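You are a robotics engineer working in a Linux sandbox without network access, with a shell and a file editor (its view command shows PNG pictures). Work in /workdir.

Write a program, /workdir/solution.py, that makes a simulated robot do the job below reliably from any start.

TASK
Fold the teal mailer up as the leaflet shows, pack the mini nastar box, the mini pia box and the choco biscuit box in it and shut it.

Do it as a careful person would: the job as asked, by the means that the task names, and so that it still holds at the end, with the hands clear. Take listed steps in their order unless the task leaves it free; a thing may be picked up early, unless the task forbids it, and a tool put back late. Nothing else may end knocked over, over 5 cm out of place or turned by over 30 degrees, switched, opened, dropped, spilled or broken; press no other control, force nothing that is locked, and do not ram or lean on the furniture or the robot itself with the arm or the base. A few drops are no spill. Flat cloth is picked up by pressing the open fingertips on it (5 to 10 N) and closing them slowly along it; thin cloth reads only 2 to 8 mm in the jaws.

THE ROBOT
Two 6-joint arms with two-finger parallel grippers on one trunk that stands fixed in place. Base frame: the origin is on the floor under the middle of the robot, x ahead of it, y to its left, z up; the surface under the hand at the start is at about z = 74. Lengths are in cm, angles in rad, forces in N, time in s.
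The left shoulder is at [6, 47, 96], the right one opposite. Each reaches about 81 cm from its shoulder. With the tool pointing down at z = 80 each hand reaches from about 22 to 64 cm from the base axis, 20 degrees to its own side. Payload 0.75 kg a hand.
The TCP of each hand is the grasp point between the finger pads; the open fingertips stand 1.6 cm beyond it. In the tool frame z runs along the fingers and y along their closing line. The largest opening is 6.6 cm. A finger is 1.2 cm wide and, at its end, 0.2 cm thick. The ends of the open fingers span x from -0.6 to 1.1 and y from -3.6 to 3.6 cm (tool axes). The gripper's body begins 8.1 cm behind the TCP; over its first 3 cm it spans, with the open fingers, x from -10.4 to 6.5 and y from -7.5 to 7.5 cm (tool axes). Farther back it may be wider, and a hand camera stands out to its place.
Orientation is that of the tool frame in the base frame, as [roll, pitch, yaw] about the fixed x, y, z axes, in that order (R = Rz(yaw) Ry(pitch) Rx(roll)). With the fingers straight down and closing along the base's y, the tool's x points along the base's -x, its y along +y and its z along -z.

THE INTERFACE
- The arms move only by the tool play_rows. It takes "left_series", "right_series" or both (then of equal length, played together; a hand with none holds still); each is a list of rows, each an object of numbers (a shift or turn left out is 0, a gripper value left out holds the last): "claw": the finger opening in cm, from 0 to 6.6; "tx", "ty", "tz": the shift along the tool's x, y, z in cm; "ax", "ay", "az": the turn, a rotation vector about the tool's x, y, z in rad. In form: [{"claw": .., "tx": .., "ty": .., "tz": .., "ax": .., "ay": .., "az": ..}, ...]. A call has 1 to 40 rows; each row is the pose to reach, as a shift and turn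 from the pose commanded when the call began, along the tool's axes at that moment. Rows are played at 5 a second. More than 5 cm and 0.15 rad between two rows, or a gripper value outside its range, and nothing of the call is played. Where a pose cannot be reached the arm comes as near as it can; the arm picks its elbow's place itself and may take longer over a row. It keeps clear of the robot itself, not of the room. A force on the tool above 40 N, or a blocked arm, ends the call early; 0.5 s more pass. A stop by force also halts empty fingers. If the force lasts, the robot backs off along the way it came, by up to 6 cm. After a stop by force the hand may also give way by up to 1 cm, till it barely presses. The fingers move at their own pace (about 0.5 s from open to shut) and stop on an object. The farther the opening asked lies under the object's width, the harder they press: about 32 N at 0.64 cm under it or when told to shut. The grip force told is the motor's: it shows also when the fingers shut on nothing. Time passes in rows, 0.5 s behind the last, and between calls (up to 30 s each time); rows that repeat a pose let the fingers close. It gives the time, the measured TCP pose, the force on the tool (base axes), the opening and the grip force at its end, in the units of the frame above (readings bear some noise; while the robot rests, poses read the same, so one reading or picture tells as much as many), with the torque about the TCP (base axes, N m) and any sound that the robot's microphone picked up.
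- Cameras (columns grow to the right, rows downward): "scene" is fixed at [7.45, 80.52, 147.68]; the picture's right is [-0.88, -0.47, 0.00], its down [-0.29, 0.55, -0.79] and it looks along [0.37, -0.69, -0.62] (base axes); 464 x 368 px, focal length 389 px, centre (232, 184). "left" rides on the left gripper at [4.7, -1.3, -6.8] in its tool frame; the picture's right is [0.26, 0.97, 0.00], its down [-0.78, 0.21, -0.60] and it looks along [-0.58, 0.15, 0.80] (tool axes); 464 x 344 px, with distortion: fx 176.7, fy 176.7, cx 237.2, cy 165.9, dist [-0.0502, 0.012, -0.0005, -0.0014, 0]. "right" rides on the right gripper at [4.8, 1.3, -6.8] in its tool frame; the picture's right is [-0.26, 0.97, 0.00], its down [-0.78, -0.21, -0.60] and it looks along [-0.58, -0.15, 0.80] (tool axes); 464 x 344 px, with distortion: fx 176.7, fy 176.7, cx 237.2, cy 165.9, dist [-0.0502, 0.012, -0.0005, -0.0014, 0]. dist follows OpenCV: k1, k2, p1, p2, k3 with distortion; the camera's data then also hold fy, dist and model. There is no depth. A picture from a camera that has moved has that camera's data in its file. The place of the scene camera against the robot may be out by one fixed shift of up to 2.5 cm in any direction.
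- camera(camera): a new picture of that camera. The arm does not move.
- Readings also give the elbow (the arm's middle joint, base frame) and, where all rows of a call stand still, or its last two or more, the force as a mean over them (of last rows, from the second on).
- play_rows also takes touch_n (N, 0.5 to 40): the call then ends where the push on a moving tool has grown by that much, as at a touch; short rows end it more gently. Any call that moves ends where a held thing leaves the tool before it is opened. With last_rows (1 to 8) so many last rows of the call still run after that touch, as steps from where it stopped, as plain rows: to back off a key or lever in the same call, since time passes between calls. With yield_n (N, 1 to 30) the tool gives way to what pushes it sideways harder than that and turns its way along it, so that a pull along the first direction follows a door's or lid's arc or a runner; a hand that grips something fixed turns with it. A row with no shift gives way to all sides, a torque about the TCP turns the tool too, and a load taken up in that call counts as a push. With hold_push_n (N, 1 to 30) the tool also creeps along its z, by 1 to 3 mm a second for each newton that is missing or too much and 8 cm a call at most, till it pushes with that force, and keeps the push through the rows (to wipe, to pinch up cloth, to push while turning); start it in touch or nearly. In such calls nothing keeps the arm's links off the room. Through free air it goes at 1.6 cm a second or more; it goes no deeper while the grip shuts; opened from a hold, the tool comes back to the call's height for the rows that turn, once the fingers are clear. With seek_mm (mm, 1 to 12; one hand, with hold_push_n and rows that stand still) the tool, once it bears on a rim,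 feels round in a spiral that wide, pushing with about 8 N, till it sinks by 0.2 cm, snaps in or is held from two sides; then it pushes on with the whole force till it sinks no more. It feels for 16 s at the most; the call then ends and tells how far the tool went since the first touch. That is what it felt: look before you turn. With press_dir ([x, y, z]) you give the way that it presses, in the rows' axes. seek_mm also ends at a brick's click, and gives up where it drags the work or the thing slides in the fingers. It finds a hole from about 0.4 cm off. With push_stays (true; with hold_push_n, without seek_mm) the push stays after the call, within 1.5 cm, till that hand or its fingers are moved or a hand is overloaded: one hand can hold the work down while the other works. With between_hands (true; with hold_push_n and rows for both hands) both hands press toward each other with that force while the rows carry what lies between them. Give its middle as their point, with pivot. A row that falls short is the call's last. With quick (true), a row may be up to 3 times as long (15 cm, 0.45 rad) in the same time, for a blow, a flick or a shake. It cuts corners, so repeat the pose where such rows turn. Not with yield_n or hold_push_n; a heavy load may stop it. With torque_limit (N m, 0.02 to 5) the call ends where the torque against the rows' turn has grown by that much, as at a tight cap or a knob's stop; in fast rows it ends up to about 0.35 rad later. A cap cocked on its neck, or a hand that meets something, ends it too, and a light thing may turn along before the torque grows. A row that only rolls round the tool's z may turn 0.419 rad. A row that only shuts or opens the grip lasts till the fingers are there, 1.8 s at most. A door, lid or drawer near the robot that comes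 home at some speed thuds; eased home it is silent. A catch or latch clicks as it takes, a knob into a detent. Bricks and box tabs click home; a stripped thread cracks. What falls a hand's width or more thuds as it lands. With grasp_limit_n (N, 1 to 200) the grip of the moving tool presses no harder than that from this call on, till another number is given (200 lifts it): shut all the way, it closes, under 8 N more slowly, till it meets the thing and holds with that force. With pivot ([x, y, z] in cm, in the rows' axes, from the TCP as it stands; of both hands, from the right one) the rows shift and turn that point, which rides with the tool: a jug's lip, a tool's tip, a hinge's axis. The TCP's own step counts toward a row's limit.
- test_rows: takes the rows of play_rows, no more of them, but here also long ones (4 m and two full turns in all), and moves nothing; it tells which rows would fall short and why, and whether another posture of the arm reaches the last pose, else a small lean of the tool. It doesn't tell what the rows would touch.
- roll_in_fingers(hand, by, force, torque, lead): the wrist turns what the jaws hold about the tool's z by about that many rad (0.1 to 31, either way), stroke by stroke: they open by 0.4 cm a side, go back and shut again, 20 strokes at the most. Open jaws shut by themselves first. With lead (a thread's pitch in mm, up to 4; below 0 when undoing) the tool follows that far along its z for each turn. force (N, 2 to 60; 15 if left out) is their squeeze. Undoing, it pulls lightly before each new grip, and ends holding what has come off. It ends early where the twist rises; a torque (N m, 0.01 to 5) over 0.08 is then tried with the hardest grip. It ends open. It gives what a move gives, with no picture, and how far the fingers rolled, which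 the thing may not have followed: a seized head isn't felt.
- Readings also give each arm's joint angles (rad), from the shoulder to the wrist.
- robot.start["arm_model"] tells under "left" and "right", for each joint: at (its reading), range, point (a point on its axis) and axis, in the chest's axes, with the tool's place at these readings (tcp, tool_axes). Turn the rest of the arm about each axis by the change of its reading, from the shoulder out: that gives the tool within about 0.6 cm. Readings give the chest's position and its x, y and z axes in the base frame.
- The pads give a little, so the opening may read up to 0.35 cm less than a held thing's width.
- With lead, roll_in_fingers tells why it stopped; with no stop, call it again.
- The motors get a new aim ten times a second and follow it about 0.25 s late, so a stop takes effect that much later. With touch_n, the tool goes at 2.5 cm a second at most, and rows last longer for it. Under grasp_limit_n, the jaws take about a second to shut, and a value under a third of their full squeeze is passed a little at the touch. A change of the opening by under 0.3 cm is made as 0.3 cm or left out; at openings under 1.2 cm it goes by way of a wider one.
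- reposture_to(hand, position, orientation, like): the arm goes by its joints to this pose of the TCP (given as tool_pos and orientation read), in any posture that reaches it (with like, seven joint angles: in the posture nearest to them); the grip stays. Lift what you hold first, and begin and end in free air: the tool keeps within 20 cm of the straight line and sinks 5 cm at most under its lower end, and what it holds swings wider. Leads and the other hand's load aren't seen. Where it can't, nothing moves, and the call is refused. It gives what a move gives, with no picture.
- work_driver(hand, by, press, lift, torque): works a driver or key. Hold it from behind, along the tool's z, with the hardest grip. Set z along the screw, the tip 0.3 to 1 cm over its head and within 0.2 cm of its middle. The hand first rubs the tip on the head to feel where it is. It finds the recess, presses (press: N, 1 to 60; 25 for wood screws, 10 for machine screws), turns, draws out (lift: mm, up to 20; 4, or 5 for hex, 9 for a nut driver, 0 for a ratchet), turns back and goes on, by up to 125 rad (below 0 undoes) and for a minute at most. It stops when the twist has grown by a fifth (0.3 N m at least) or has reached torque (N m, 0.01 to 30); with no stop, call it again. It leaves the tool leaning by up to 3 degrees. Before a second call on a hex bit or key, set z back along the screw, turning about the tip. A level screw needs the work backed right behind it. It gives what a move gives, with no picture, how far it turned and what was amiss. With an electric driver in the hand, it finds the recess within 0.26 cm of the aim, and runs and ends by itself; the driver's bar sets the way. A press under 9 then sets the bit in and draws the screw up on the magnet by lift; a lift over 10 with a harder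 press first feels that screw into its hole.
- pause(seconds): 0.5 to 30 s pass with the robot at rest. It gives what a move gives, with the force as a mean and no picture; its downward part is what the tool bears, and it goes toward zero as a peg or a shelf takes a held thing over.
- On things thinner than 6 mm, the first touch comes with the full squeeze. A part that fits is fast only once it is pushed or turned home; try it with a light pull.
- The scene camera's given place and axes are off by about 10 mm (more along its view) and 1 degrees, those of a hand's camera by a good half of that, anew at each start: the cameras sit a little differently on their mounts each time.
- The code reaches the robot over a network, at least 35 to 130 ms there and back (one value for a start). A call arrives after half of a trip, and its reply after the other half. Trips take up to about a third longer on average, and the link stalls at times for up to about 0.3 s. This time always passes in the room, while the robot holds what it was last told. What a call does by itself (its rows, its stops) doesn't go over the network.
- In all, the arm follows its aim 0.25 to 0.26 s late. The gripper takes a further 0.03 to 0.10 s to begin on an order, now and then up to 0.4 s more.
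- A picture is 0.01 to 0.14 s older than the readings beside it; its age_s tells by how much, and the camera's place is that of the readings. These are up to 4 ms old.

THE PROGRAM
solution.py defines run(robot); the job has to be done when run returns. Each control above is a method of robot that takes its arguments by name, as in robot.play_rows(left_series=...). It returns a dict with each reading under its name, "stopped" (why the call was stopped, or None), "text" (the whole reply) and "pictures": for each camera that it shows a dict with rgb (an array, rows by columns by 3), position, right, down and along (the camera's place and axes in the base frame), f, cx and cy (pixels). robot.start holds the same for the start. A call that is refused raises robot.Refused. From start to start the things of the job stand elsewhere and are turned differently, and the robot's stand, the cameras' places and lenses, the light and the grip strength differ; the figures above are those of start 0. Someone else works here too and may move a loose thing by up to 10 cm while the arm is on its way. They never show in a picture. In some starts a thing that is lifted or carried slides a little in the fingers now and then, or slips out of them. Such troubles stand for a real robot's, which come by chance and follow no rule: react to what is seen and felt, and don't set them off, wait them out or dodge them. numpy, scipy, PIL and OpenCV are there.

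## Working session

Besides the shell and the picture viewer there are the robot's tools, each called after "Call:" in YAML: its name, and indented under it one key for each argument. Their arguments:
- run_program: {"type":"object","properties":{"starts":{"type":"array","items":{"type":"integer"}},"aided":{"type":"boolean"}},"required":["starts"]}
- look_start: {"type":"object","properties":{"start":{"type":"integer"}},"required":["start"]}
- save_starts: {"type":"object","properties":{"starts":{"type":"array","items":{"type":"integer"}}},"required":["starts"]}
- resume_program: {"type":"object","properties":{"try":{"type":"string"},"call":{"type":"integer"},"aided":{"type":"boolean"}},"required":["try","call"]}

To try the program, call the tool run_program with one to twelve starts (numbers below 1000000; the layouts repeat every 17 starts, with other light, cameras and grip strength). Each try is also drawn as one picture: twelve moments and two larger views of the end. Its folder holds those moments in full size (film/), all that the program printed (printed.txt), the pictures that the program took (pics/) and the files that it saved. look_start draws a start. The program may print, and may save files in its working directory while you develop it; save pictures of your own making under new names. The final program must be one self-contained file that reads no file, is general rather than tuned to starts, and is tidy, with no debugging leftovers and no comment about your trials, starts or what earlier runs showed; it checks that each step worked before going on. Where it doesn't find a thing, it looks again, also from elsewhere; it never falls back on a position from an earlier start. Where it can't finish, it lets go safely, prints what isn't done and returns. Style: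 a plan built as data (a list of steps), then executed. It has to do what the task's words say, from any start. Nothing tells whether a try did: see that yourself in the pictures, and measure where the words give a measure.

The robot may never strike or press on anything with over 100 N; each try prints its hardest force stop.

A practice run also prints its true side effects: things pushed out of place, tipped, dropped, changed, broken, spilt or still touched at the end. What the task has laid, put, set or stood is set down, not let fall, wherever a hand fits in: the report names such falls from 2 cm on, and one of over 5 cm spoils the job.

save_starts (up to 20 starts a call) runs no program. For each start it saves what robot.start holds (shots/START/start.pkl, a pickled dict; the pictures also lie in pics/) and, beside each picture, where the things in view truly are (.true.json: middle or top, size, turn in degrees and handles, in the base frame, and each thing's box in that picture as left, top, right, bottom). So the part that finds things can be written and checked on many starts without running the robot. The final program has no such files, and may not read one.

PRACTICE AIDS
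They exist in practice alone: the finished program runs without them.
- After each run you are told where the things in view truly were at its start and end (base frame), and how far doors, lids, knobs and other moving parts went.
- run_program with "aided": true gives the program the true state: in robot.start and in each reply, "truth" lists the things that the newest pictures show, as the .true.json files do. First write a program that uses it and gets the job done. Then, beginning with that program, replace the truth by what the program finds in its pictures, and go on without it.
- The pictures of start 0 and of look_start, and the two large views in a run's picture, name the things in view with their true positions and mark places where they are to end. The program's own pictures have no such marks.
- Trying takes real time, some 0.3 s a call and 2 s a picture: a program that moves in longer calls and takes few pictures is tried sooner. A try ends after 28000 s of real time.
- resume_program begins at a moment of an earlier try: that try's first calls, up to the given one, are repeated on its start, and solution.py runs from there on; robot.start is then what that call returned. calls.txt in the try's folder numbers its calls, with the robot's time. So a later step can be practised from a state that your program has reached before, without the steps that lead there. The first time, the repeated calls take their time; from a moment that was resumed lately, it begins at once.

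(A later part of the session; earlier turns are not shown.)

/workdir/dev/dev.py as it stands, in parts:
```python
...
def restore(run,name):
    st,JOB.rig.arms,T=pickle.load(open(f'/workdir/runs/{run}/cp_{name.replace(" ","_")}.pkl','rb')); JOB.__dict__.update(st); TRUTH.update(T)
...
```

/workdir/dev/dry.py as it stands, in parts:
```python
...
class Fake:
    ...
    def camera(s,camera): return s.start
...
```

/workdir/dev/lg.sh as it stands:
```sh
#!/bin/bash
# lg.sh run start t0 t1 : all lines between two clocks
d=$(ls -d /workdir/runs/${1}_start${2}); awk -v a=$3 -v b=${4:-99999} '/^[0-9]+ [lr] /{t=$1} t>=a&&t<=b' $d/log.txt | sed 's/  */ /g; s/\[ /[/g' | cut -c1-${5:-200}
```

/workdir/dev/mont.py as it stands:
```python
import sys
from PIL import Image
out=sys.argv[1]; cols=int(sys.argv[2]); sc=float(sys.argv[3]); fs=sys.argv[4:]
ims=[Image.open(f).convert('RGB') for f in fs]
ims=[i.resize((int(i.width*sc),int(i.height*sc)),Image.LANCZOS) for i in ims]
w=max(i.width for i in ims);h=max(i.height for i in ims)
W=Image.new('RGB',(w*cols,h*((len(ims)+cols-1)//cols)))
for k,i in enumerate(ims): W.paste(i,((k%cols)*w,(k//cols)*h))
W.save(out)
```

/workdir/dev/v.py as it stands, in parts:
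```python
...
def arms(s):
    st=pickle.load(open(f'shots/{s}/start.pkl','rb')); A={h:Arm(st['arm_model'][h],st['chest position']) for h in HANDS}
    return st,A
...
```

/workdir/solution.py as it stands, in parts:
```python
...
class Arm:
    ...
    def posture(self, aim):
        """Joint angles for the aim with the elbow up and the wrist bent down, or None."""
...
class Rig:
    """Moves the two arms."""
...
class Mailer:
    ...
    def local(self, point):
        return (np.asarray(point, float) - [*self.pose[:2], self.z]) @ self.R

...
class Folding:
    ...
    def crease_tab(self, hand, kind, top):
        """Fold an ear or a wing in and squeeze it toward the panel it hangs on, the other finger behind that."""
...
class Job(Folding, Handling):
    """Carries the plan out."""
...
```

```bash
cd /workdir && cat src/model.py src/track.py; cat dev/dry.py dev/env.py
```

```text
# The mailer. Its frame: u along the long side, v toward the lid, w up; fold angles in degrees.
TABLE = 74.0
CARD = 0.3
WALL_V, WALL_H, EAR_U, SIDE_U, LID_V, WING_U, FLAP_V = 4.9, 7.3, 8.48, 8.83, 12.19, 7.68, 21.66
TOP_U, INNER_U, END_U = 16.12, 16.8, 23.92


def mirrored(half):
    return half + [(-u, v) for u, v in half[::-1]]


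def panel_table():
    """name: (parent, point on the hinge, hinge axis, outline in the flat blank)"""
    table = {
        'base': (None, None, None, mirrored([(SIDE_U, -4.9), (SIDE_U, 4.9)])),
        'front': ('base', (0, -WALL_V), (-1, 0, 0), mirrored([(8.45, -4.9), (8.45, -12.2)])),
        'back': ('base', (0, WALL_V), (1, 0, 0), mirrored([(8.45, 4.9), (8.45, LID_V)])),
        'lid': ('back', (0, LID_V), (1, 0, 0), mirrored([(7.7, LID_V), (7.7, FLAP_V)])),
        'flap': ('lid', (0, FLAP_V), (1, 0, 0),
                 mirrored([(7.2, FLAP_V), (7.2, 26.3), (6.95, 27.3), (6.2, 28.08), (5.2, 28.35)])),
    }
    ear = [(8.45, 5.2), (12.5, 5.2), (12.86, 5.6), (12.86, 10.45), (10.3, 11.9), (8.45, 12.0)]
    wing = [(7.7, 12.45), (9.3, 12.8), (10.7, 13.5), (12.3, 14.7), (14.0, 16.5), (14.0, 18.7), (7.7, 21.03)]
    for hand, s in SIDE.items():
        for name, parent, u, outline in (
                ('front ear', 'front', EAR_U, [(u, -v) for u, v in ear]),
                ('back ear', 'back', EAR_U, ear),
                ('wing', 'lid', WING_U, wing),
                ('outer', 'base', SIDE_U, [(SIDE_U, -5), (TOP_U, -5), (TOP_U, 5), (SIDE_U, 5)]),
                ('top', hand + ' outer', TOP_U, [(TOP_U, -4.62), (INNER_U, -4.62), (INNER_U, 4.62), (TOP_U, 4.62)]),
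                ('inner', hand + ' top', INNER_U, [(INNER_U, -4.62), (END_U, -4.33), (END_U, 4.33), (INNER_U, 4.62)])):
            table[f'{hand} {name}'] = (parent, (s * u, 0), (0, -s, 0), [(s * a, b) for a, b in outline])
    return table


PANELS = panel_table()


def limits(name):
    """The angles between which the table and the other panels keep a panel."""
    return {'lid': (-180, 91.5), 'outer': (-2, 91), 'top': (-4, 180), 'inner': (-4, 180)}.get(name.split()[-1], (-180, 180))


def panel_pose(name, angles):
    """Rotation and shift that take a panel from the flat blank to its folded place."""
    parent, point, axis, _ = PANELS[name]
    if parent is None:
        return np.eye(3), np.zeros(3)
    R, t = panel_pose(parent, angles)
    turn, point = rot(np.radians(angles.get(name, 0)) * np.array(axis)), np.array([*point, CARD / 2])
    return R @ turn, t + R @ (point - turn @ point)


def folded(name, point, angles):
    R, t = panel_pose(name, angles)
    return np.asarray(point, float) @ R.T + t


def heading(azimuth, elevation):
    return np.array([cosd(elevation) * cosd(azimuth), cosd(elevation) * sind(azimuth), sind(elevation)])


class Mailer:
    """What is known of the mailer: its place and its fold angles."""

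    def __init__(self, x, y, yaw, z=TABLE):
        self.pose = np.array([x, y, yaw], float)
        self.z = z
        self.angles = {name: 0.0 for name in PANELS if name != 'base'}

    @property
    def R(self):
        return rot(UP * np.radians(self.pose[2]))

    def world(self, point):
        return np.asarray(point, float) @ self.R.T + [*self.pose[:2], self.z]

    def local(self, point):
        return (np.asarray(point, float) - [*self.pose[:2], self.z]) @ self.R

    def aim(self, tip, wrist, across, claw, lens, push=(0, 0, 0), centred=False):
        """An aim given in the mailer's frame.

        One fingertip (or with centred, the middle of both) is at tip, the wrist lies in the direction wrist,
        the other finger in the direction across, and the hand's camera is on the side lens."""
        z = -unit(wrist)
        y = unit(np.asarray(across, float) - z * (z @ across))
        middle = np.asarray(tip, float) + (0 if centred else claw / 2 * y)
        y = y * np.sign(np.cross(y, z) @ lens)
        return Aim(self.world(middle), self.R @ np.column_stack([np.cross(y, z), y, z]), claw, self.R @ push)

    def side_aim(self, hand, tip, azimuth, elevation, roll, claw, push=(0, 0, 0), centred=False):
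        """An aim for a hand that comes from its own end of the mailer.

        The wrist lies at the elevation, swung toward the lid by the azimuth. Without roll the other finger is
        above the one at tip and the camera faces the front; roll turns the other finger toward the lid."""
        flip = np.array([SIDE[hand], 1, 1])
        above, beside = heading(azimuth + 180, 90 - elevation), heading(azimuth + 90, 0)
        return self.aim(tip, flip * heading(azimuth, elevation), flip * (above * cosd(roll) + beside * sind(roll)),
                        claw, flip * (above * sind(roll) - beside * cosd(roll)), push, centred)


def lookup(table, key):
    """Interpolate in a table of key: values."""
    return [np.interp(key, list(table), column) for column in zip(*table.values())]


class Belief:
    """A Kalman filter over the mailer's place and folds, the arms' joint offsets and the cameras' mounts."""

    POSE, HEIGHT, FOLDS, SCENE, SIZE = slice(0, 3), 3, slice(4, 20), slice(44, 50), 50
    JOINT = {'left': slice(20, 26), 'right': slice(32, 38)}
    MOUNT = {'left': slice(26, 32), 'right': slice(38, 44)}
    WOBBLE = np.array([0.08] * 3 + [0.0045] * 3)

    def __init__(self, arms, box):
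        self.arms, self.box = arms, box
        self.errors = np.zeros(self.SIZE - 20)
        arm = np.r_[np.radians([0.8, 0.8, 0.8, 2.5, 3, 4]), [0.7] * 3, [0.012] * 3]
        self.P = np.diag(np.r_[2.5, 2.5, 4, 0.7, [0.2] * 16, arm, arm, [1.5] * 3, [0.02] * 3] ** 2)

    @property
    def state(self):
        return np.r_[self.box.pose, self.box.z, [self.box.angles[name] for name in HINGED], self.errors]

    def adopt(self, x):
        self.box.pose, self.box.z, self.errors = x[self.POSE].copy(), x[self.HEIGHT], x[20:self.SIZE].copy()
        self.box.angles.update((name, np.clip(angle, *limits(name))) for name, angle in zip(HINGED, x[self.FOLDS]))

    def commit(self, x, P):
        self.adopt(x)
        self.P = P
        for hand, arm in self.arms.items():
            arm.calibrate(x[self.JOINT[hand]])

    def doubt(self, shift, turn):
        """The mailer may have been moved by about that much."""
        self.P[self.POSE, self.POSE] += np.diag([shift, shift, turn]) ** 2

    def loosen(self, name, degrees):
        """All that is known of a fold is its present value, give or take that much."""
        index = 4 + HINGED.index(name)
        self.P[index, :] = self.P[:, index] = 0
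        self.P[index, index] = degrees ** 2

    def touch(self, hand, height):
        """The fingertips, pointing down, rest on something of this height."""
        p, _, axes, points = self.arms[hand].tip(self.arms[hand].q)
        J = np.zeros(self.SIZE)
        J[self.JOINT[hand]], J[self.HEIGHT] = np.cross(axes, p - points)[:, 2], -1
        error = self.box.z + height - p[2]
        dev.log('   touch error', hand, round(error, 2))  #DEV
        if abs(error) < 0.6:
            gain = self.P @ J / (J @ self.P @ J + 0.05 ** 2)
            self.commit(self.state + gain * error, self.P - np.outer(gain, J @ self.P))

    def place(self, view, x=None):
        """Put the view's camera where the state has it. Returns (index, axis, point) for all that turns or shifts it."""
        x = np.r_[self.state, np.zeros(6)] if x is None else x
        if view.hand is None:
            block, p, R, turns = self.SCENE, np.zeros(3), np.eye(3), []
            pivot = view.mount[0]
        else:
            block = self.MOUNT[view.hand]
            p, R, axes, points = self.arms[view.hand].chain(view.q + x[self.JOINT[view.hand]])
            turns, pivot = list(zip(range(self.SIZE)[self.JOINT[view.hand]], axes, points)), p - 10 * R[:, 2]
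        wobble = rot(x[-3:])
        view.p = pivot + x[-6:-3] + wobble @ (p + R @ (view.mount[0] + x[block][:3]) - pivot)
        view.R = wobble @ R @ rot(x[block][3:]) @ view.mount[1]
        for k in range(3):
            turns += [(block.start + k, R[:, k], None), (block.start + 3 + k, R[:, k], view.p),
                      (self.SIZE + k, np.eye(3)[k], None), (self.SIZE + 3 + k, np.eye(3)[k], pivot)]
        return turns

    def slopes(self, view, turns, shape, index, points, normals):
        """How the expected edges move in the picture with each part of the state."""
        G = view.gradients(points, normals)
        J = np.zeros((len(points), self.SIZE + 6))
        J[:, [0, 1, 3]] = G
        J[:, 2] = np.radians(np.cross(points - self.box.world([0, 0, 0]), G)[:, 2])
        J[:, self.FOLDS] = np.radians((np.cross(points[:, None] - shape.pivots, G[:, None]) * shape.axes).sum(axis=2))
        J[:, self.FOLDS] *= MOVED_BY[EDGE_PANEL[index]]
        for column, axis, point in turns:
            J[:, column] = -(G if point is None else np.cross(points - point, G)) @ axis
        return J

    def fit(self, view, ignore=()):
        """Draw the state to the edges in the view. Returns it, its covariance and the share of edges that were found."""
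        before = self.state
        prior, information = np.r_[before, np.zeros(6)], np.linalg.inv(block_diag(self.P, np.diag(self.WOBBLE ** 2)))
        x, spread, P, share = prior.copy(), np.linalg.inv(information), None, 0.0
        for stage in range(8):
            self.adopt(x)
            turns, shape = self.place(view, x), Shape(self.box)
            edges = view.expected_edges(shape)
            used = ~MOVED_BY[EDGE_PANEL[edges[0]]][:, [HINGED.index(name) for name in ignore]].any(axis=1)
            index, points, pixels, normals, kinds = (part[used & (edges[4] != SHADE)] for part in edges)
            if len(index) < 10:
                break
            J = self.slopes(view, turns, shape, index, points, normals)
            reach = np.clip(np.minimum(2.5 * np.sqrt((J @ spread * J).sum(axis=1)), 36) * 0.6 ** stage, 2, None)
            offsets = view.find_edges(pixels, normals, kinds, reach)
            found = np.isfinite(offsets)
            J, offsets, scale = J[found], offsets[found], reach[found] / 4
            step = np.zeros(len(x))
            for attempt in range(4):
                weight = 1 / (scale ** 2 + (offsets - J @ step) ** 2 * (0.1 if attempt == 0 else 1)) / max(1, len(J) / 25)
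                H = information + J.T @ (J * weight[:, None])
                step = np.linalg.solve(H, J.T @ (weight * offsets) + information @ (prior - x))
            x += step
            if reach.max() <= 2 and stage > 1:
                clear = view.sample(np.float32(view.dark), pixels + 4 * normals) < 0.5
                P, share = np.linalg.inv(H)[:-6, :-6], (np.abs(offsets - J @ step) < 1).sum() / max(clear.sum(), 30)
                self.debug = dict(n=len(index), clear=clear.sum(), found=found.sum(), rms=np.median(np.abs(offsets - J @ step)) if len(J) else 9, wobble=x[-6:], chi=(x - prior) @ information @ (x - prior))  #DEV
                break
        self.adopt(before)
        return x, P, share

    def absorb(self, view, ignore=(), least=0.4):
        """Learn from the view if enough of the mailer's edges are found in it."""
        self.debug = {}  #DEV
        x, P, share = self.fit(view, ignore)
        self.debug['share'] = share  #DEV
        if share >= least:
            self.commit(x, P)
        self.place(view)
        return share >= least

    def search(self, view, ignore):
        """Look for the mailer in a wide circle round its last place."""
        self.place(view)
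        shape, outlines, box = Shape(self.box), [], self.box
        for R, t, outline in zip(shape.R, shape.t, BLANK):
            corners = np.array(outline) @ R[:, :2].T + t
            drop = np.minimum((view.p[2] - box.z) / np.maximum(view.p[2] - corners[:, 2:], 0.1), 3)
            outlines.append(box.local(view.p + (corners - view.p) * drop)[:, :2])
        near = np.hypot(MAP_X - box.pose[0], MAP_Y - box.pose[1]) < 45
        area, *pose = best_place(view.top_down(view.card, box.z) * near, outlines, box.pose[2] + np.arange(-120, 121, 4), 45)
        before, P = box.pose, self.P.copy()
        box.pose = np.array(pose)
        self.doubt(2, 5)
        if area > 60 and self.absorb(view, ignore, 0.55):
            return True
        box.pose, self.P = before, P
        return False

    def agreement(self, view):
        """How well the mailer, as it is believed to be, explains the view."""
        shape = Shape(self.box)
        index, _, pixels, normals, kinds = view.expected_edges(shape)
        score = 0.0
        if len(index):
            offsets = view.find_edges(pixels, normals, kinds, np.full(len(index), 3))
            found, clear = np.isfinite(offsets), view.sample(np.float32(view.dark), pixels + 4 * normals) < 0.5
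            spots = pixels[found] + normals[found] * offsets[found, None]
            crowd = np.maximum(0, 1 - cdist(spots, spots) / 5).sum(axis=1)
            gain, loss = np.array([(1.5, 0.4), (1.5, 0.4), (1.0, 0.1)])[kinds].T
            score = gain[found] @ ((1 - offsets[found] ** 2 / 15) / crowd) - loss @ (~found & clear)
        mask = np.zeros(view.card.shape, np.uint8)
        for R, t, outline in zip(shape.R, shape.t, BLANK):
            cv2.fillConvexPoly(mask, np.int32(16 * view.project(np.array(outline) @ R[:, :2].T + t).clip(-2e3, 2e3)), 1, shift=4)
        return score + view.card[mask > 0].sum() * (np.linalg.norm(view.p - self.box.world([0, 0, 5])) / view.f[0]) ** 2

    def scan(self, view, names, guesses):
        """Find the angles of these folds, starting from the expected ones and from each of the other guesses."""
        expected, results = dict(self.box.angles), []

        def rate(angles):
            self.box.angles.update(angles)
            return self.agreement(view) - sum(min(abs(angles[n] - expected[n]) / 4, 5) for n in names)

        for guess in [{}, *guesses][:1 if len(names) == 1 else None]:
            angles = {**expected, **{name: guess[name] for name in names if name in guess}}
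            for name in names:
                known = [other[name] for other in (expected, *guesses) if name in other]
                values = np.arange(*np.clip([max(known) + 21, min(known) - 22], *limits(name)), -3.5)
                angles = max(({**angles, name: a} for a in values), key=rate)
            results.append(angles)
        self.box.angles.update(max(results, key=rate))
"""dry run: S=layout [W=x,y,yaw] python3 dev/dry.py"""
import sys,pickle,runpy,os,glob,numpy as np
os.chdir('/workdir'); sys.path[:0]=['/workdir','/workdir/dev']; import rect,dev
g=runpy.run_path('/workdir/solution.py'); S=int(os.environ.get('S',5)); M=dev.M
class Fake:
    Refused=KeyboardInterrupt
    def __init__(s):
        s.start=pickle.load(open(f'/workdir/shots/{S}/start.pkl','rb')); s.r=dict(s.start); s.r['text']=''; s.r['stopped']=None; s.T=rect.truth(S)
    def dry(s,rig):
        for h,a in rig.arms.items():
            q=np.zeros(7); q[M.JOINTS]=a.q_aim; s.r[h+'_joint angles']=q; s.r[h+'_gripper_width']=a.aim.claw; s.r[h+'_force']=-a.aim.push
    def play_rows(s,**k):
        s.r['clock']+=.5+.2*len(k.get('left_series',k.get('right_series'))); return dict(s.r)
    def camera(s,camera): return s.start
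    def pause(s,seconds): s.r['clock']+=seconds; return dict(s.r)
def survey(self):
    V=[self.picture(c) for c in('scene','left','right')]; t=self.robot.T['teal mailer']; b=M.Mailer(*t['centre'][:2],t['yaw']); B=M.Belief(self.rig.arms,b)
    for v in V: B.absorb(v)
    for v in V: B.place(v)
    self.bench=M.Bench(V,b); self.bench.unseen=(M.MAP_Y<-58)|(M.MAP_Y>56); self.bench.fixtures=M.footprint([M.rectangle(42,19.3)],[dev.LEAF or (75,40,-90)]); b.pose=np.array([*t['centre'][:2],t['yaw']],float); b.z=74.; b.angles={n:0. for n in b.angles}
    self.box=b; self.belief=B; B.absorb=B.touch=lambda *a,**k:True
    for a in self.rig.arms.values(): a.calibrate(np.zeros(6))
    for n in M.GOODS: t=self.robot.T.get(n,dict(centre=[40,-40],yaw=0)); self.bench.places[n]=np.array([*t['centre'][:2],t['yaw']],float)
    self.bench.find=lambda n,*a,**k:self.bench.places[n]
    for h in M.HANDS: self.retire(h)
    self.tour(M.MIDDLE,M.SURVEY); self.workplaces=[np.array(eval(os.environ['W']),float)]*2 if 'W' in os.environ else self.choose_workplaces(); dev.log('workplace',*self.workplaces)
M.Job.survey=survey; M.Rig.learn=lambda *a:0; dev.checkpoint=lambda n:dev.log('==',n)
D='/tmp/dry'+os.environ.get('D',''); os.makedirs(D,exist_ok=True); [os.remove(f) for f in glob.glob(D+'/*.png')]; f=Fake(); dev.LEAF=pickle.load(open('dev/leaflets.pkl','rb')).get(S); os.chdir(D); dev.DRY=True; dev.QUIET=True; dev.save=lambda:0; g['run'](f)
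print(''.join(l for l in open('log.txt') if not l.startswith('==')),'dry time',f.r['clock'])
pickle.dump(dev.CLOUD,open('cloud.pkl','wb'))
import pickle,numpy as np,collections
C=pickle.load(open('/tmp/dry/cloud.pkl','rb')); G=collections.OrderedDict()
for st,h,f,P in C:
    if h=='left': G.setdefault(st,[]).append(P)
B=[0,8,14,20,26,32,38,44,60]
print('%-34s'%'u from',*['%5d'%b for b in B[:-1]])
for st,Ps in G.items():
    P=np.vstack(Ps); P=P[P[:,2]<28]; w=P[:,1]-.5*P[:,2]
    print('%-34s'%st[:34],*['%5.0f'%(w[m].max()) if m.any() else '    .' for a,b in zip(B,B[1:]) for m in [(-P[:,0]>=a)&(-P[:,0]<b)]])
```

```bash
cd /workdir && cat > dev/h1.py <<'E'
import sys,runpy,pickle,numpy as np,types
sys.path[:0]=['/workdir/dev']; import dev
g=runpy.run_path('/workdir/solution.py'); M=dev.M
def load(run,cp):
    J=M.Job.__new__(M.Job); J.rig=M.Rig.__new__(M.Rig); dev.JOB=J; dev.restore(run,cp); return J
if __name__=='__main__':
  for run in ('079_start111','079_start106'):
    J=load(run,'fold the right back ear in'); a=J.rig.arms['right']; print(a.offsets.round(3),a.low,a.high)
    def play(tracks,**k):
        for h,t in tracks.items():
            for q,aim in t: print('  ',q.round(2),J.box.local(aim.p).round(1))
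            arm=J.rig.arms[h]; arm.q=arm.q_aim=t[-1][0]; arm.aim=t[-1][1]
    J.rig.play=lambda t,**k:play({h:x[-1:] for h,x in t.items()}); J.rig.wait=lambda s:0
    o=a.solve
    J.box.angles['right back ear']=5; J.box.pose[:]=(36.5,-.7,-93)
    tr=a.track
    def track(aims,last,q,step=None):
        if len(aims)>8:
            for aim in aims:
                q2=o(aim,q); print('     ',None if q2 is None else q2.round(2),J.box.local(aim.p).round(1),a.posture(aim)); q=q if q2 is None else q2
        return tr(aims,last,a.q_aim,step)
    a.track=track
    try: J.crease_tab('right','back ear',158)
    except Exception as e: print(e)
E
python3 dev/h1.py
```

```text
[ 0.02  0.02 -0.01 -0.03 -0.03  0.01] [-3.02 -1.79  0.06 -3.02 -1.8  -3.02] [3.02 1.19 3.08 3.02 2.17 3.02]
   [ 0.23  0.64  1.82  1.29  1.12 -2.24] [17.7  8.2  7.4]
   [ 0.37  0.78  1.75  1.43  1.03 -2.29] [11.9  7.   2.7]
      [ 0.39  0.76  1.82  1.47  1.01 -2.35] [11.8  5.1  2.7] [ 0.39  0.76  1.82  1.47  1.01 -2.35]
      [ 0.4   0.75  1.82  1.49  1.01 -2.36] [11.6  4.9  2.7] [ 0.4   0.75  1.82  1.49  1.01 -2.36]
      [ 0.4   0.75  1.83  1.5   1.01 -2.36] [11.4  4.6  2.6] [ 0.4   0.75  1.83  1.5   1.01 -2.36]
      [ 0.41  0.76  1.83  1.51  1.   -2.37] [11.1  4.4  2.6] [ 0.41  0.76  1.83  1.51  1.   -2.37]
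      [ 0.42  0.76  1.83  1.52  1.   -2.37] [10.7  4.2  2.6] [ 0.42  0.76  1.83  1.52  1.   -2.37]
      [ 0.43  0.76  1.83  1.53  1.   -2.37] [10.3  4.   2.6] [ 0.43  0.76  1.83  1.53  1.   -2.37]
      [ 0.44  0.76  1.82  1.54  1.   -2.37] [9.8 3.9 2.6] [ 0.44  0.76  1.82  1.54  1.   -2.37]
      [ 0.45  0.77  1.82  1.55  0.99 -2.37] [9.3 3.8 2.6] [ 0.45  0.77  1.82  1.55  0.99 -2.37]
      [ 0.46  0.77  1.81  1.56  0.99 -2.37] [8.8 3.7 2.6] [ 0.46  0.77  1.81  1.56  0.99 -2.37]
      [ 0.47  0.78  1.8   1.57  0.99 -2.36] [8.3 3.7 2.6] [ 0.47  0.78  1.8   1.57  0.99 -2.36]
      [ 0.49  0.77  1.83  1.65  0.97 -2.46] [7.9 3.6 2.7] [ 0.49  0.77  1.83  1.65  0.97 -2.46]
      [ 0.52  0.76  1.89  1.79  0.95 -2.62] [7.3 3.1 2.8] [ 0.52  0.76  1.89  1.79  0.95 -2.62]
      [ 0.59  0.76  1.96  2.09  0.92 -2.92] [5.5 2.8 2.9] [ 0.59  0.76  1.96  2.09  0.92 -2.92]
      [ 0.58  0.76  1.95  2.08  0.92 -2.91] [5.5 3.1 2.9] [ 0.58  0.76  1.95  2.08  0.92 -2.91]
   [ 0.58  0.76  1.95  2.08  0.92 -2.91] [5.5 3.1 2.9]
'Rig' object has no attribute 'reply'
[ 0.01  0.01 -0.01 -0.03  0.02 -0.02] [-3.02 -1.79  0.06 -3.02 -1.8  -3.02] [3.02 1.19 3.08 3.02 2.17 3.02]
   [ 0.23  0.65  1.8   1.29  1.08 -2.11] [17.8  8.5  7.1]
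   [ 0.37  0.79  1.73  1.42  0.98 -2.17] [11.9  7.2  2.5]
      [ 0.39  0.76  1.8   1.47  0.97 -2.21] [11.8  5.4  2.7] [ 0.39  0.76  1.8   1.47  0.97 -2.21]
      [ 0.4   0.76  1.81  1.48  0.96 -2.22] [11.7  5.2  2.7] [ 0.4   0.76  1.81  1.48  0.97 -2.22]
      [ 0.4   0.76  1.82  1.49  0.96 -2.23] [11.5  4.9  2.7] [ 0.4   0.76  1.82  1.49  0.96 -2.23]
      [ 0.41  0.76  1.82  1.5   0.96 -2.23] [11.2  4.7  2.7] [ 0.41  0.76  1.82  1.5   0.96 -2.23]
      [ 0.42  0.76  1.82  1.51  0.96 -2.24] [10.8  4.5  2.7] [ 0.42  0.76  1.82  1.51  0.96 -2.24]
      [ 0.43  0.76  1.82  1.52  0.96 -2.24] [10.4  4.3  2.7] [ 0.43  0.76  1.82  1.52  0.96 -2.24]
      [ 0.44  0.76  1.81  1.53  0.95 -2.24] [9.9 4.2 2.7] [ 0.44  0.76  1.81  1.53  0.95 -2.24]
      [ 0.45  0.77  1.81  1.54  0.95 -2.23] [9.4 4.1 2.8] [ 0.45  0.77  1.81  1.54  0.95 -2.23]
      [ 0.46  0.77  1.8   1.55  0.95 -2.23] [8.9 4.  2.8] [ 0.46  0.77  1.8   1.55  0.95 -2.23]
      [ 0.47  0.78  1.79  1.56  0.95 -2.23] [8.4 4.  2.8] [ 0.47  0.78  1.79  1.56  0.95 -2.23]
      [ 0.49  0.77  1.82  1.64  0.92 -2.34] [7.9 3.9 2.8] [ 0.49  0.77  1.82  1.64  0.92 -2.34]
      [ 0.52  0.76  1.88  1.78  0.9  -2.53] [7.3 3.3 2.9] [ 0.52  0.76  1.88  1.78  0.9  -2.53]
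      [ 0.59  0.76  1.95  2.09  0.87 -2.89] [5.5 2.8 2.9] [ 0.59  0.76  1.95  2.09  0.87 -2.89]
      [ 0.59  0.76  1.94  2.08  0.87 -2.88] [5.5 3.1 2.9] [ 0.59  0.76  1.94  2.08  0.87 -2.88]
   [ 0.59  0.76  1.94  2.08  0.87 -2.88] [5.5 3.1 2.9]
'Rig' object has no attribute 'reply'
```

```bash
cd /workdir && for d in runs/0{5[2-9],6,7}*_start*; do [ -f $d/log.txt ] || continue; awk -v d=${d#runs/} '/^- /{f=0} /^- .* crease_tab back ear/{f=1;n=0;h=substr($2,1,1) $7;pre="";e="";z=""} f&&/^  see/{match($0,/back=[0-9]+/);b=substr($0,RSTART,RLENGTH); if(e==""){pre=b}else{match($0,substr(h,1,1) "be=-?[0-9]+"); print d,h,pre,z,e,b,substr($0,RSTART,RLENGTH); f=0}} f&&/^[0-9]+ [lr] \[-?5\.[3-6] [23]\.. [23]\..\]/&&e==""{e=$7" "$8" "$9" F "$11" "$12" "$13}' $d/log.txt; done > /tmp/be.txt; wc -l /tmp/be.txt; sort -k5,5gr /tmp/be.txt | head -24; echo; awk '{print substr($2,1,1), $3}' /tmp/be.txt | sort | uniq -c | tr '\n' ';'
```

```text
92 /tmp/be.txt
079_start106 r back=82  2.75 3.37 -0.17 F 11 6 -3 back=89 rbe=7
070_start77 r back=88  1.58 2.84 0.73 F 8 2 2 back=89 rbe=6
079_start111 r back=88  1.76 2.77 0.69 F 8 1 2 back=90 rbe=5
057_start37 r back=88  1.87 2.65 0.69 F 7 3 2 back=90 rbe=5
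056_start45 r back=81  0.68 0.68 -0.27 F 0 3 -4 back=86 rbe=96
059_start52 r back=82  0.48 0.59 -0.35 F 2 -3 -2 back=86 rbe=99
059_start67 r back=89  0.33 0.58 -0.03 F 2 1 -3 back=88 rbe=96
056_start35 r back=82  0.40 0.53 -0.10 F 2 -2 -1 back=87 rbe=93
057_start38 l back=85  -0.44 0.51 -0.15 F -5 -4 1 back=88 lbe=93
059_start58 r back=85  0.71 0.50 -0.48 F 2 -4 -2 back=88 rbe=96
057_start36 l back=85  -0.47 0.48 -0.29 F -4 -3 1 back=87 lbe=95
058_start43 l back=86  -0.50 0.47 -0.12 F -4 -3 -1 back=88 lbe=96
061_start62 r back=82  0.63 0.47 -0.29 F 3 -3 -0 back=87 rbe=96
070_start80 r back=88  0.36 0.47 -0.11 F 4 -3 -2 back=87 rbe=97
059_start65 l back=86  -0.31 0.46 -0.19 F -2 -0 -2 back=87 lbe=96
076_start101 l back=87  -0.20 0.46 -0.13 F -3 -3 -1 back=88 lbe=95
059_start67 l back=88  -0.29 0.45 -0.14 F -5 -5 1 back=88 lbe=96
058_start53 l back=86  -0.53 0.44 -0.35 F -5 -4 1 back=87 lbe=95
059_start52 l back=85  -0.36 0.43 0.01 F -4 -1 -2 back=87 lbe=95
061_start56 l back=87  -0.26 0.43 -0.21 F -1 1 -3 back=87 lbe=96
061_start59 r back=88  0.41 0.43 -0.36 F 1 -0 -4 back=87 rbe=96
057_start40 l back=87  -0.27 0.42 -0.11 F -3 -1 1 back=88 lbe=96
059_start61 r back=87  0.25 0.42 -0.27 F 1 -2 -1 back=87 rbe=96
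070_start62 r back=80  0.54 0.42 -0.04 F 3 -4 -1 back=85 rbe=96

      3 l back=84;     11 l back=85;     18 l back=86;      8 l back=87;      4 l back=88;      1 r 0.47;      1 r 0.52;      1 r 0.66;      1 r back=80;      1 r back=81;      6 r back=82;      4 r back=83;      2 r back=84;      2 r back=85;      2 r back=86;      7 r back=87;     17 r back=88;      3 r back=89;
```

```bash
cd /workdir && cat > dev/probe.py <<'E'
import pickle
def run(robot):
    out={}
    for c in ('right','left','scene'):
        r=robot.camera(camera=c); out[c]=r
    T={t['name']:t for r in out.values() for t in r.get('truth',[])}
    print({k:r[k] for k in ('right_tool_pos','right_orientation','right_force','right_gripper_width','right_joint angles')})
    pickle.dump(out,open('probe.pkl','wb'))
E
cp dev/probe.py solution.py
for s in 106 107 108 109 110 111 112 113 114 115; do echo $s $(tail -22 runs/078_start$s/calls.txt | awk '{printf "%s%.1f ", substr($4,1,2)=="pl"?"":substr($4,1,1), $2-p; p=$2}' | cut -d' ' -f2-); done
```

```text
106 1.6 1.4 4.0 c0.0 2.0 1.6 1.0 1.2 1.0 1.5 1.0 1.2 c0.1 5.8 1.4 1.5 2.2 p4.6 2.6 7.0 c0.0
107 2.0 1.7 2.0 c0.1 2.8 1.4 1.6 c0.1 3.8 1.2 1.0 1.0 3.0 3.3 1.8 2.0 2.2 p4.6 2.6 4.6 c0.1
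108 1.9 c0.1 2.7 1.4 1.6 c0.0 3.3 1.1 1.0 1.0 0.9 1.0 2.8 3.1 1.8 2.0 2.2 p4.5 2.7 4.5 c0.1
109 2.0 1.7 2.0 c0.1 2.8 1.4 1.6 c0.1 3.5 1.2 1.0 1.0 2.8 3.2 1.9 2.0 2.2 p4.6 2.6 4.6 c0.1
110 2.2 c0.1 2.8 1.6 1.8 c0.1 3.4 1.3 1.0 1.0 1.0 1.1 2.8 3.1 1.8 2.1 2.2 p4.6 2.7 4.2 c0.1
111 1.8 2.6 c0.1 1.3 1.7 1.0 3.0 2.9 1.6 1.5 4.0 c0.1 1.6 1.6 1.0 1.3 1.0 1.6 1.1 1.2 c0.1
112 2.1 c0.1 2.8 1.4 1.6 c0.1 3.5 1.2 1.0 1.1 1.0 1.0 2.8 3.0 1.9 2.0 2.2 p4.6 2.6 5.1 c0.1
113 2.0 1.7 2.0 c0.1 2.8 1.4 1.6 c0.1 4.0 1.3 1.0 1.1 2.8 2.8 1.8 2.0 2.3 p4.5 2.7 4.3 c0.1
114 2.0 1.7 2.0 c0.1 2.8 1.4 1.7 c0.1 3.3 1.3 1.0 1.0 2.9 3.2 1.9 2.0 2.3 p4.6 2.6 4.3 c0.1
115 1.6 2.0 c0.0 2.8 1.4 1.5 c0.1 4.0 1.2 1.0 1.0 1.0 2.7 3.1 1.8 2.0 2.2 p4.5 2.6 4.6 c0.1
```

Call:
resume_program:
  try: "078_start106"
  call: 810
  aided: true

```text
start 106: the program crashed; ended at 1720 s after 3 calls; force stops 0; side effects: none; picture: runs/080_start106/film.png
truly, at the start (base frame, cm): teal mailer middle [32.7, 2.6, 74.1], turned -127.0 degrees; mini nastar box middle [36.5, 30.0, 74.8], turned -133.0 degrees; teal mailer inside top [33.0, 2.4, 74.3], turned -127.0 degrees; mini pia box middle [31.4, -29.4, 74.8], turned 34.0 degrees; choco biscuit box middle [49.3, -26.2, 74.8], turned 18.0 degrees; teal mailer right lid wing middle [39.7, -15.9, 74.1], turned to 0.0 degrees (shut 90.0, open 0.0); teal mailer right back ear middle [32.9, -11.0, 74.1], turned to 0.0 degrees (shut 90.0, open 0.0); teal mailer front wall middle [25.9, 7.8, 74.1], turned to -0.0 degrees (shut 90.0, open 0.0); teal mailer left front ear middle [32.5, 16.2, 74.1], turned to -0.0 degrees (shut 90.0, open 0.0); teal mailer right wall top middle [22.7, -10.5, 74.1], turned to 0.0 degrees (shut 90.0, open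 0.0); teal mailer right inner wall middle [20.3, -13.6, 74.1], turned to 0.0 degrees (shut 90.0, open 0.0); teal mailer left outer wall middle [40.3, 12.5, 74.1], turned to -0.0 degrees (shut 90.0, open 0.0); teal mailer right front ear middle [19.5, -0.8, 74.1], turned to -0.0 degrees (shut 90.0, open 0.0); teal mailer lid middle [46.1, -7.7, 74.1], turned to -0.0 degrees (shut 90.0, open 0.0); teal mailer right outer wall middle [25.1, -7.3, 74.1], turned to -0.0 degrees (shut 90.0, open 0.0); teal mailer tuck flap middle [52.5, -12.6, 74.1], turned to -0.0 degrees (shut 90.0, open 0.0)
truly, at the end (base frame, cm): teal mailer middle [38.6, -3.8, 74.1], turned -88.0 degrees; mini pia box middle [38.7, -3.5, 76.7], turned -90.0 degrees; choco biscuit box middle [38.6, -3.7, 78.3], turned -89.0 degrees; teal mailer tuck flap middle [36.7, -3.9, 89.5], turned to 79.5 degrees (shut 90.0, open 0.0); teal mailer lid middle [41.7, -3.7, 85.8], turned to 21.3 degrees (shut 90.0, open 0.0); teal mailer right lid wing middle [39.5, -11.1, 84.7], turned to 97.7 degrees (shut 90.0, open 0.0); teal mailer left lid wing middle [39.0, 3.6, 84.7], turned to 97.8 degrees (shut 90.0, open 0.0); teal mailer right wall top middle [38.9, -12.3, 81.4], turned to 93.7 degrees (shut 90.0, open 0.0); teal mailer back wall middle [43.5, -3.6, 77.8], turned to 90.8 degrees (shut 90.0, open 0.0); teal mailer left wall top middle [38.4, 4.7, 81.4], turned to 94.1 degrees (shut 90.0, open 0.0); teal mailer front wall middle [33.7, -4.0, 77.8], turned to 89.6 degrees (shut 90.0, open 0.0); teal mailer right inner wall middle [38.9, -11.9, 77.8], turned to 85.8 degrees (shut 90.0, open 0.0); teal mailer right outer wall middle [38.9, -12.6, 77.8], turned to 89.6 degrees (shut 90.0, open 0.0);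 teal mailer left outer wall middle [38.4, 5.1, 77.8], turned to 89.7 degrees (shut 90.0, open 0.0); leaflet middle [70.9, 20.9, 87.3], turned -79.0 degrees
truly, parts that move: teal mailer right lid wing turns from 90 (shut) to 0 (open) degrees: 0 at the start, -21.5 to 166.5 on the way, 97.7 at the end; teal mailer right back ear turns from 90 (shut) to 0 (open) degrees: 0 at the start, -72.3 to 159.2 on the way, 89.4 at the end; teal mailer front wall turns from 90 (shut) to 0 (open) degrees: -0 at the start, -0 to 151.7 on the way, 89.6 at the end; teal mailer left front ear turns from 90 (shut) to 0 (open) degrees: -0 at the start, -40.8 to 160.8 on the way, 89.8 at the end; teal mailer right wall top turns from 90 (shut) to 0 (open) degrees: 0 at the start, -0.1 to 98.1 on the way, 93.7 at the end; teal mailer right inner wall turns from 90 (shut) to 0 (open) degrees: 0 at the start, 0 to 111.8 on the way, 85.8 at the end; teal mailer left outer wall turns from 90 (shut) to 0 (open) degrees: -0 at the start, -0.1 to 90.4 on the way, 89.7 at the end; teal mailer right front ear turns from 90 (shut) to 0 (open) degrees: -0 at the start, -40.8 to 158.4 on the way, 89.4 at the end
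Traceback (most recent call last):
  File "solution.py", line 7, in run
    print({k:r[k] for k in ('right_tool_pos','right_orientation','right_force','right_gripper_width','right_joint angles')})
             ~^^^
KeyError: 'right_tool_pos'
```

```bash
cd /workdir; cp runs/078_start106/solution.py /tmp/final_078.py; cat > dev/probe.py <<'E'
import pickle
def run(robot):
    out={c:robot.camera(camera=c) for c in ('right','left','scene')}
    r=out['start']=robot.start
    print({k:r.get(k) for k in ('right_tool_pos','right_orientation','right_force','right_gripper_width')})
    pickle.dump(out,open('probe.pkl','wb'))
E
cp dev/probe.py solution.py; ls runs/080_start106/pics | tail -6; python3 dev/mont.py m.png 3 0.9 $(ls runs/080_start106/pics/*.png | tail -3)
```

```text
875_right.json
875_right.png
876_left.json
876_left.png
877_scene.json
877_scene.png
```

View /workdir/m.png

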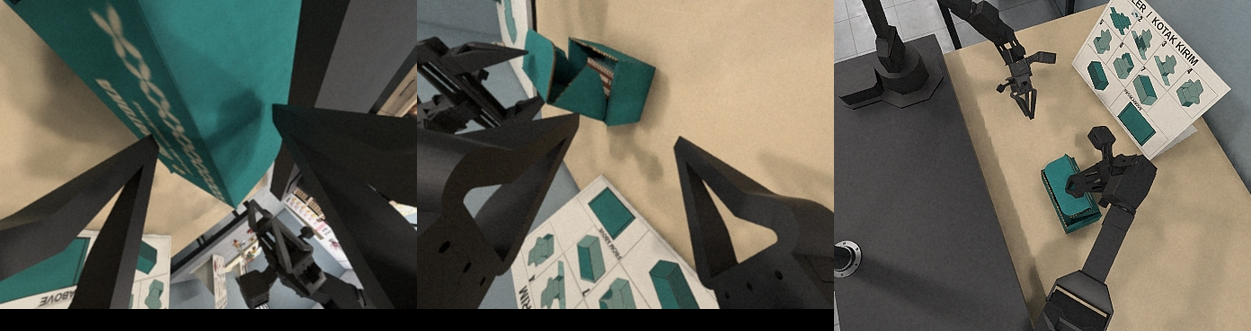

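Call:
resume_program:
  try: "078_start106"
  call: 812
  aided: true

```text
start 106: the program ran to its end; ended at 1727 s after 3 calls; force stops 0; side effects: post box lid is still touched; post box flap is still touched; picture: runs/081_start106/film.png
truly, at the start (base frame, cm): teal mailer middle [32.7, 2.6, 74.1], turned -127.0 degrees; mini nastar box middle [36.5, 30.0, 74.8], turned -133.0 degrees; teal mailer inside top [33.0, 2.4, 74.3], turned -127.0 degrees; mini pia box middle [31.4, -29.4, 74.8], turned 34.0 degrees; choco biscuit box middle [49.3, -26.2, 74.8], turned 18.0 degrees; teal mailer right lid wing middle [39.7, -15.9, 74.1], turned to 0.0 degrees (shut 90.0, open 0.0); teal mailer right back ear middle [32.9, -11.0, 74.1], turned to 0.0 degrees (shut 90.0, open 0.0); teal mailer front wall middle [25.9, 7.8, 74.1], turned to -0.0 degrees (shut 90.0, open 0.0); teal mailer left front ear middle [32.5, 16.2, 74.1], turned to -0.0 degrees (shut 90.0, open 0.0); teal mailer right wall top middle [22.7, -10.5, 74.1], turned to 0.0 degrees (shut 90.0, open 0.0); teal mailer right inner wall middle [20.3, -13.6, 74.1], turned to 0.0 degrees (shut 90.0, open 0.0); teal mailer left outer wall middle [40.3, 12.5, 74.1], turned to -0.0 degrees (shut 90.0, open 0.0); teal mailer right front ear middle [19.5, -0.8, 74.1], turned to -0.0 degrees (shut 90.0, open 0.0); teal mailer lid middle [46.1, -7.7, 74.1], turned to -0.0 degrees (shut 90.0, open 0.0); teal mailer right outer wall middle [25.1, -7.3, 74.1], turned to -0.0 degrees (shut 90.0, open 0.0); teal mailer tuck flap middle [52.5, -12.6, 74.1], turned to -0.0 degrees (shut 90.0, open 0.0)
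truly, at the end (base frame, cm): teal mailer middle [39.6, -3.7, 74.1], turned -86.0 degrees; choco biscuit box middle [39.4, -3.6, 78.3], turned -88.0 degrees; teal mailer tuck flap middle [36.0, -3.9, 84.6], turned to 109.1 degrees (shut 90.0, open 0.0); teal mailer lid middle [40.8, -3.6, 84.6], turned to 47.7 degrees (shut 90.0, open 0.0); teal mailer right lid wing middle [39.7, -11.0, 82.5], turned to 97.6 degrees (shut 90.0, open 0.0); teal mailer front wall middle [34.8, -4.0, 77.8], turned to 91.1 degrees (shut 90.0, open 0.0); teal mailer right wall top middle [40.3, -12.2, 81.4], turned to 93.6 degrees (shut 90.0, open 0.0); teal mailer left lid wing middle [38.6, 3.6, 82.5], turned to 97.8 degrees (shut 90.0, open 0.0); teal mailer left wall top middle [39.0, 4.8, 81.4], turned to 94.1 degrees (shut 90.0, open 0.0); teal mailer right inner wall middle [40.2, -11.8, 77.8], turned to 85.8 degrees (shut 90.0, open 0.0); teal mailer right outer wall middle [40.3, -12.5, 77.8], turned to 89.7 degrees (shut 90.0, open 0.0); teal mailer left outer wall middle [38.9, 5.2, 77.8], turned to 89.7 degrees (shut 90.0, open 0.0); leaflet middle [70.9, 20.9, 87.3], turned -79.0 degrees
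truly, parts that move: teal mailer right lid wing turns from 90 (shut) to 0 (open) degrees: 0 at the start, 0 to 97.7 on the way, 97.6 at the end; teal mailer right back ear turns from 90 (shut) to 0 (open) degrees: 0 at the start, 0 to 0 on the way, 0 at the end; teal mailer front wall turns from 90 (shut) to 0 (open) degrees: -0 at the start, -0 to 91.1 on the way, 91.1 at the end; teal mailer left front ear turns from 90 (shut) to 0 (open) degrees: -0 at the start, -0 to -0 on the way, -0 at the end; teal mailer right wall top turns from 90 (shut) to 0 (open) degrees: 0 at the start, 0 to 93.7 on the way, 93.6 at the end; teal mailer right inner wall turns from 90 (shut) to 0 (open) degrees: 0 at the start, 0 to 85.8 on the way, 85.8 at the end; teal mailer left outer wall turns from 90 (shut) to 0 (open) degrees: -0 at the start, -0 to 89.7 on the way, 89.7 at the end; teal mailer right front ear turns from 90 (shut) to 0 (open) degrees: -0 at the start, -0 to -0 on the way, -0 at the end
{'right_tool_pos': [36.65, -5.19, 87.04], 'right_orientation': [-2.653, 0.321, -1.442], 'right_force': [1.8, 2.9, 7.9], 'right_gripper_width': 3.76}
```

```bash
cd /workdir; python3 dev/mont.py m.png 3 0.9 $(ls runs/081_start106/pics/*.png | tail -3)
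```

```text
(no output)
```

View /workdir/m.png

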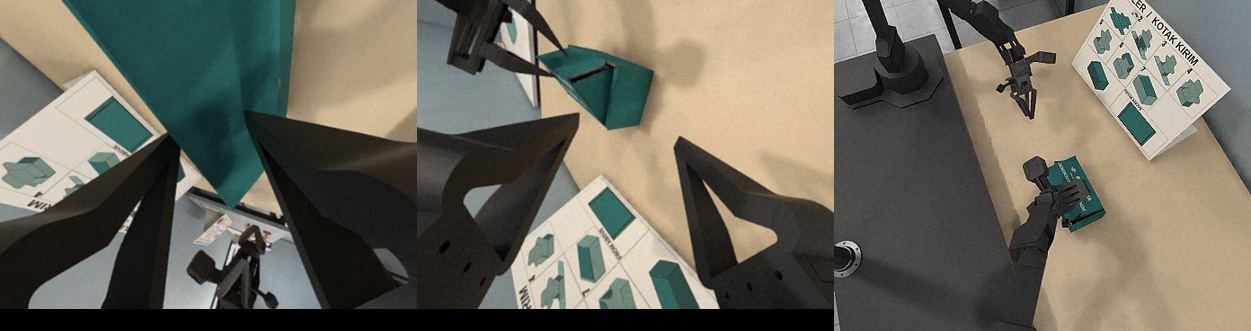

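```bash
cd /workdir && for d in runs/0{5,6,7}*_start*; do [ -f $d/log.txt ] || continue; awk -v d=${d#runs/} '/^- /{f=0} /^- right tuck/{f=1;s=""} f&&/peek r (above|bent|in) /{t=$3; for(i=4;i<=NF;i++) if($i~/^(flap|lid|lw|rw)=/) t=t" "$i; s=s" | "t" w"w; if($3=="in") print d,s} f&&/^[0-9]+ r /{w=$(NF)}' $d/log.txt; done | sed 's/_start/_/' | tail -40; grep -h -o 'tuck flap turns.*at the end' runs/*/printed.txt | head -3; dev/lg.sh 079 106 1526 | head -30
```

```text
050_28  | above flap=81 lw=102 lid=18 rw=95 w6.57 | bent flap=111 lw=101 lid=29 rw=95 w3.61 | in flap=112 lw=101 lid=59 rw=95 w3.65
050_28  | above flap=78 lw=101 lid=26 rw=95 w6.57 | bent flap=114 lw=101 lid=35 rw=95 w3.53 | in flap=113 lw=101 lid=60 rw=95 w3.53
050_28  | above flap=78 lw=102 lid=17 rw=93 w6.57 | bent flap=114 lw=102 lid=24 rw=93 w3.72 | in flap=112 lw=101 lid=58 rw=93 w3.69
050_29  | above flap=82 lw=94 lid=18 rw=94 w6.58 | bent flap=125 lw=94 lid=24 rw=94 w3.5 | in flap=125 lw=94 lid=56 rw=94 w3.52
051_29  | above flap=81.8 lw=94.0 lid=25.1 rw=94.5 w6.58 | bent flap=115.2 lw=94.0 lid=34.3 rw=94.3 w3.73 | in flap=114.8 lw=94.0 lid=59.8 rw=94.3 w3.58
052_29  | above flap=82 lw=82 lid=-14 rw=81 w6.59 | bent flap=128 lw=82 lid=-11 rw=81 w3.62 | in flap=150 lw=82 lid=20 rw=81 w3.7
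074_81  | above flap=76.6 lw=95.7 lid=17.0 rw=95.5 w6.55 | bent flap=113.6 lw=95.7 lid=28.2 rw=95.4 w3.68 | in flap=108.8 lw=95.7 lid=60.9 rw=95.4 w3.65
1526 r [21.0 -3.0 15.0] e -0.13 -0.16 0.25 F -1 7 -3 w 6.58 
 see 0.92 311 lid=23 flap=79 lw=96 rw=111 [37.8 -2.3 -88.9] [-0.3 0.1 0.2] !rw=95
- right tuck 
1529 l [-8.2 -1.1 6.5] e -0.06 0.12 -0.07 F -3 -2 2 w 2.35 
1531 l [-13.0 -1.0 10.0] e -0.28 0.28 -0.07 F 3 4 -6 w 2.29 
1532 l [-21.0 -3.0 15.0] e -0.11 0.26 0.20 F 3 6 -3 w 6.6 
 see 0.87 321 lid=23 flap=78 lw=96 rw=111 [37.8 -2.7 -88.6] [-0.3 -0.3 0.6] !rw=95
 lean 0.3
1536 r [1.3 0.7 18.2] e 0.13 0.08 -0.14 F 10 -13 -1 w 6.58 
1537 r [1.3 0.7 15.2] e 0.10 0.15 0.03 F -1 2 3 w 6.58 
1538 r [1.0 0.3 14.3] e 0.03 0.19 0.27 F -1 3 2 w 6.58 
1539 r [1.0 0.1 14.1] e 0.08 0.14 0.07 F -8 9 2 w 6.58 
1540 r [0.9 0.1 14.2] e 0.09 0.12 0.09 F 4 -3 -1 w 6.58 
1542 r [1.0 1.0 13.1] e -0.07 -0.14 0.03 F -8 8 1 w 3.63 
1546 r [1.0 -1.3 10.2] e 0.01 -0.10 -0.07 F -8 5 -0 w 3.65 
1547 r [0.8 -3.1 9.5] e 0.39 0.41 -0.12 F 6 -3 3 w 6.07 
1549 r [0.9 -3.9 7.2] e 0.50 0.47 -0.13 F 8 -5 7 w 6.05 
1551 r [0.9 -3.9 7.2] e 0.49 0.42 -0.23 F 3 -2 19 w 6.01 
1558 r [0.9 -3.9 15.2] e 0.49 0.43 -0.39 F 1 -0 -5 w 6.03 
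1563 r [21.0 -3.0 15.0] e -0.20 0.11 0.36 F -1 6 -2 w 6.6 
 see 0.82 239 lid=91 flap=87 lw=96 rw=111 [38.4 -2.4 -87.6] [-0.3 0.2 0.4] !rw=95
== end at 1563.1
```

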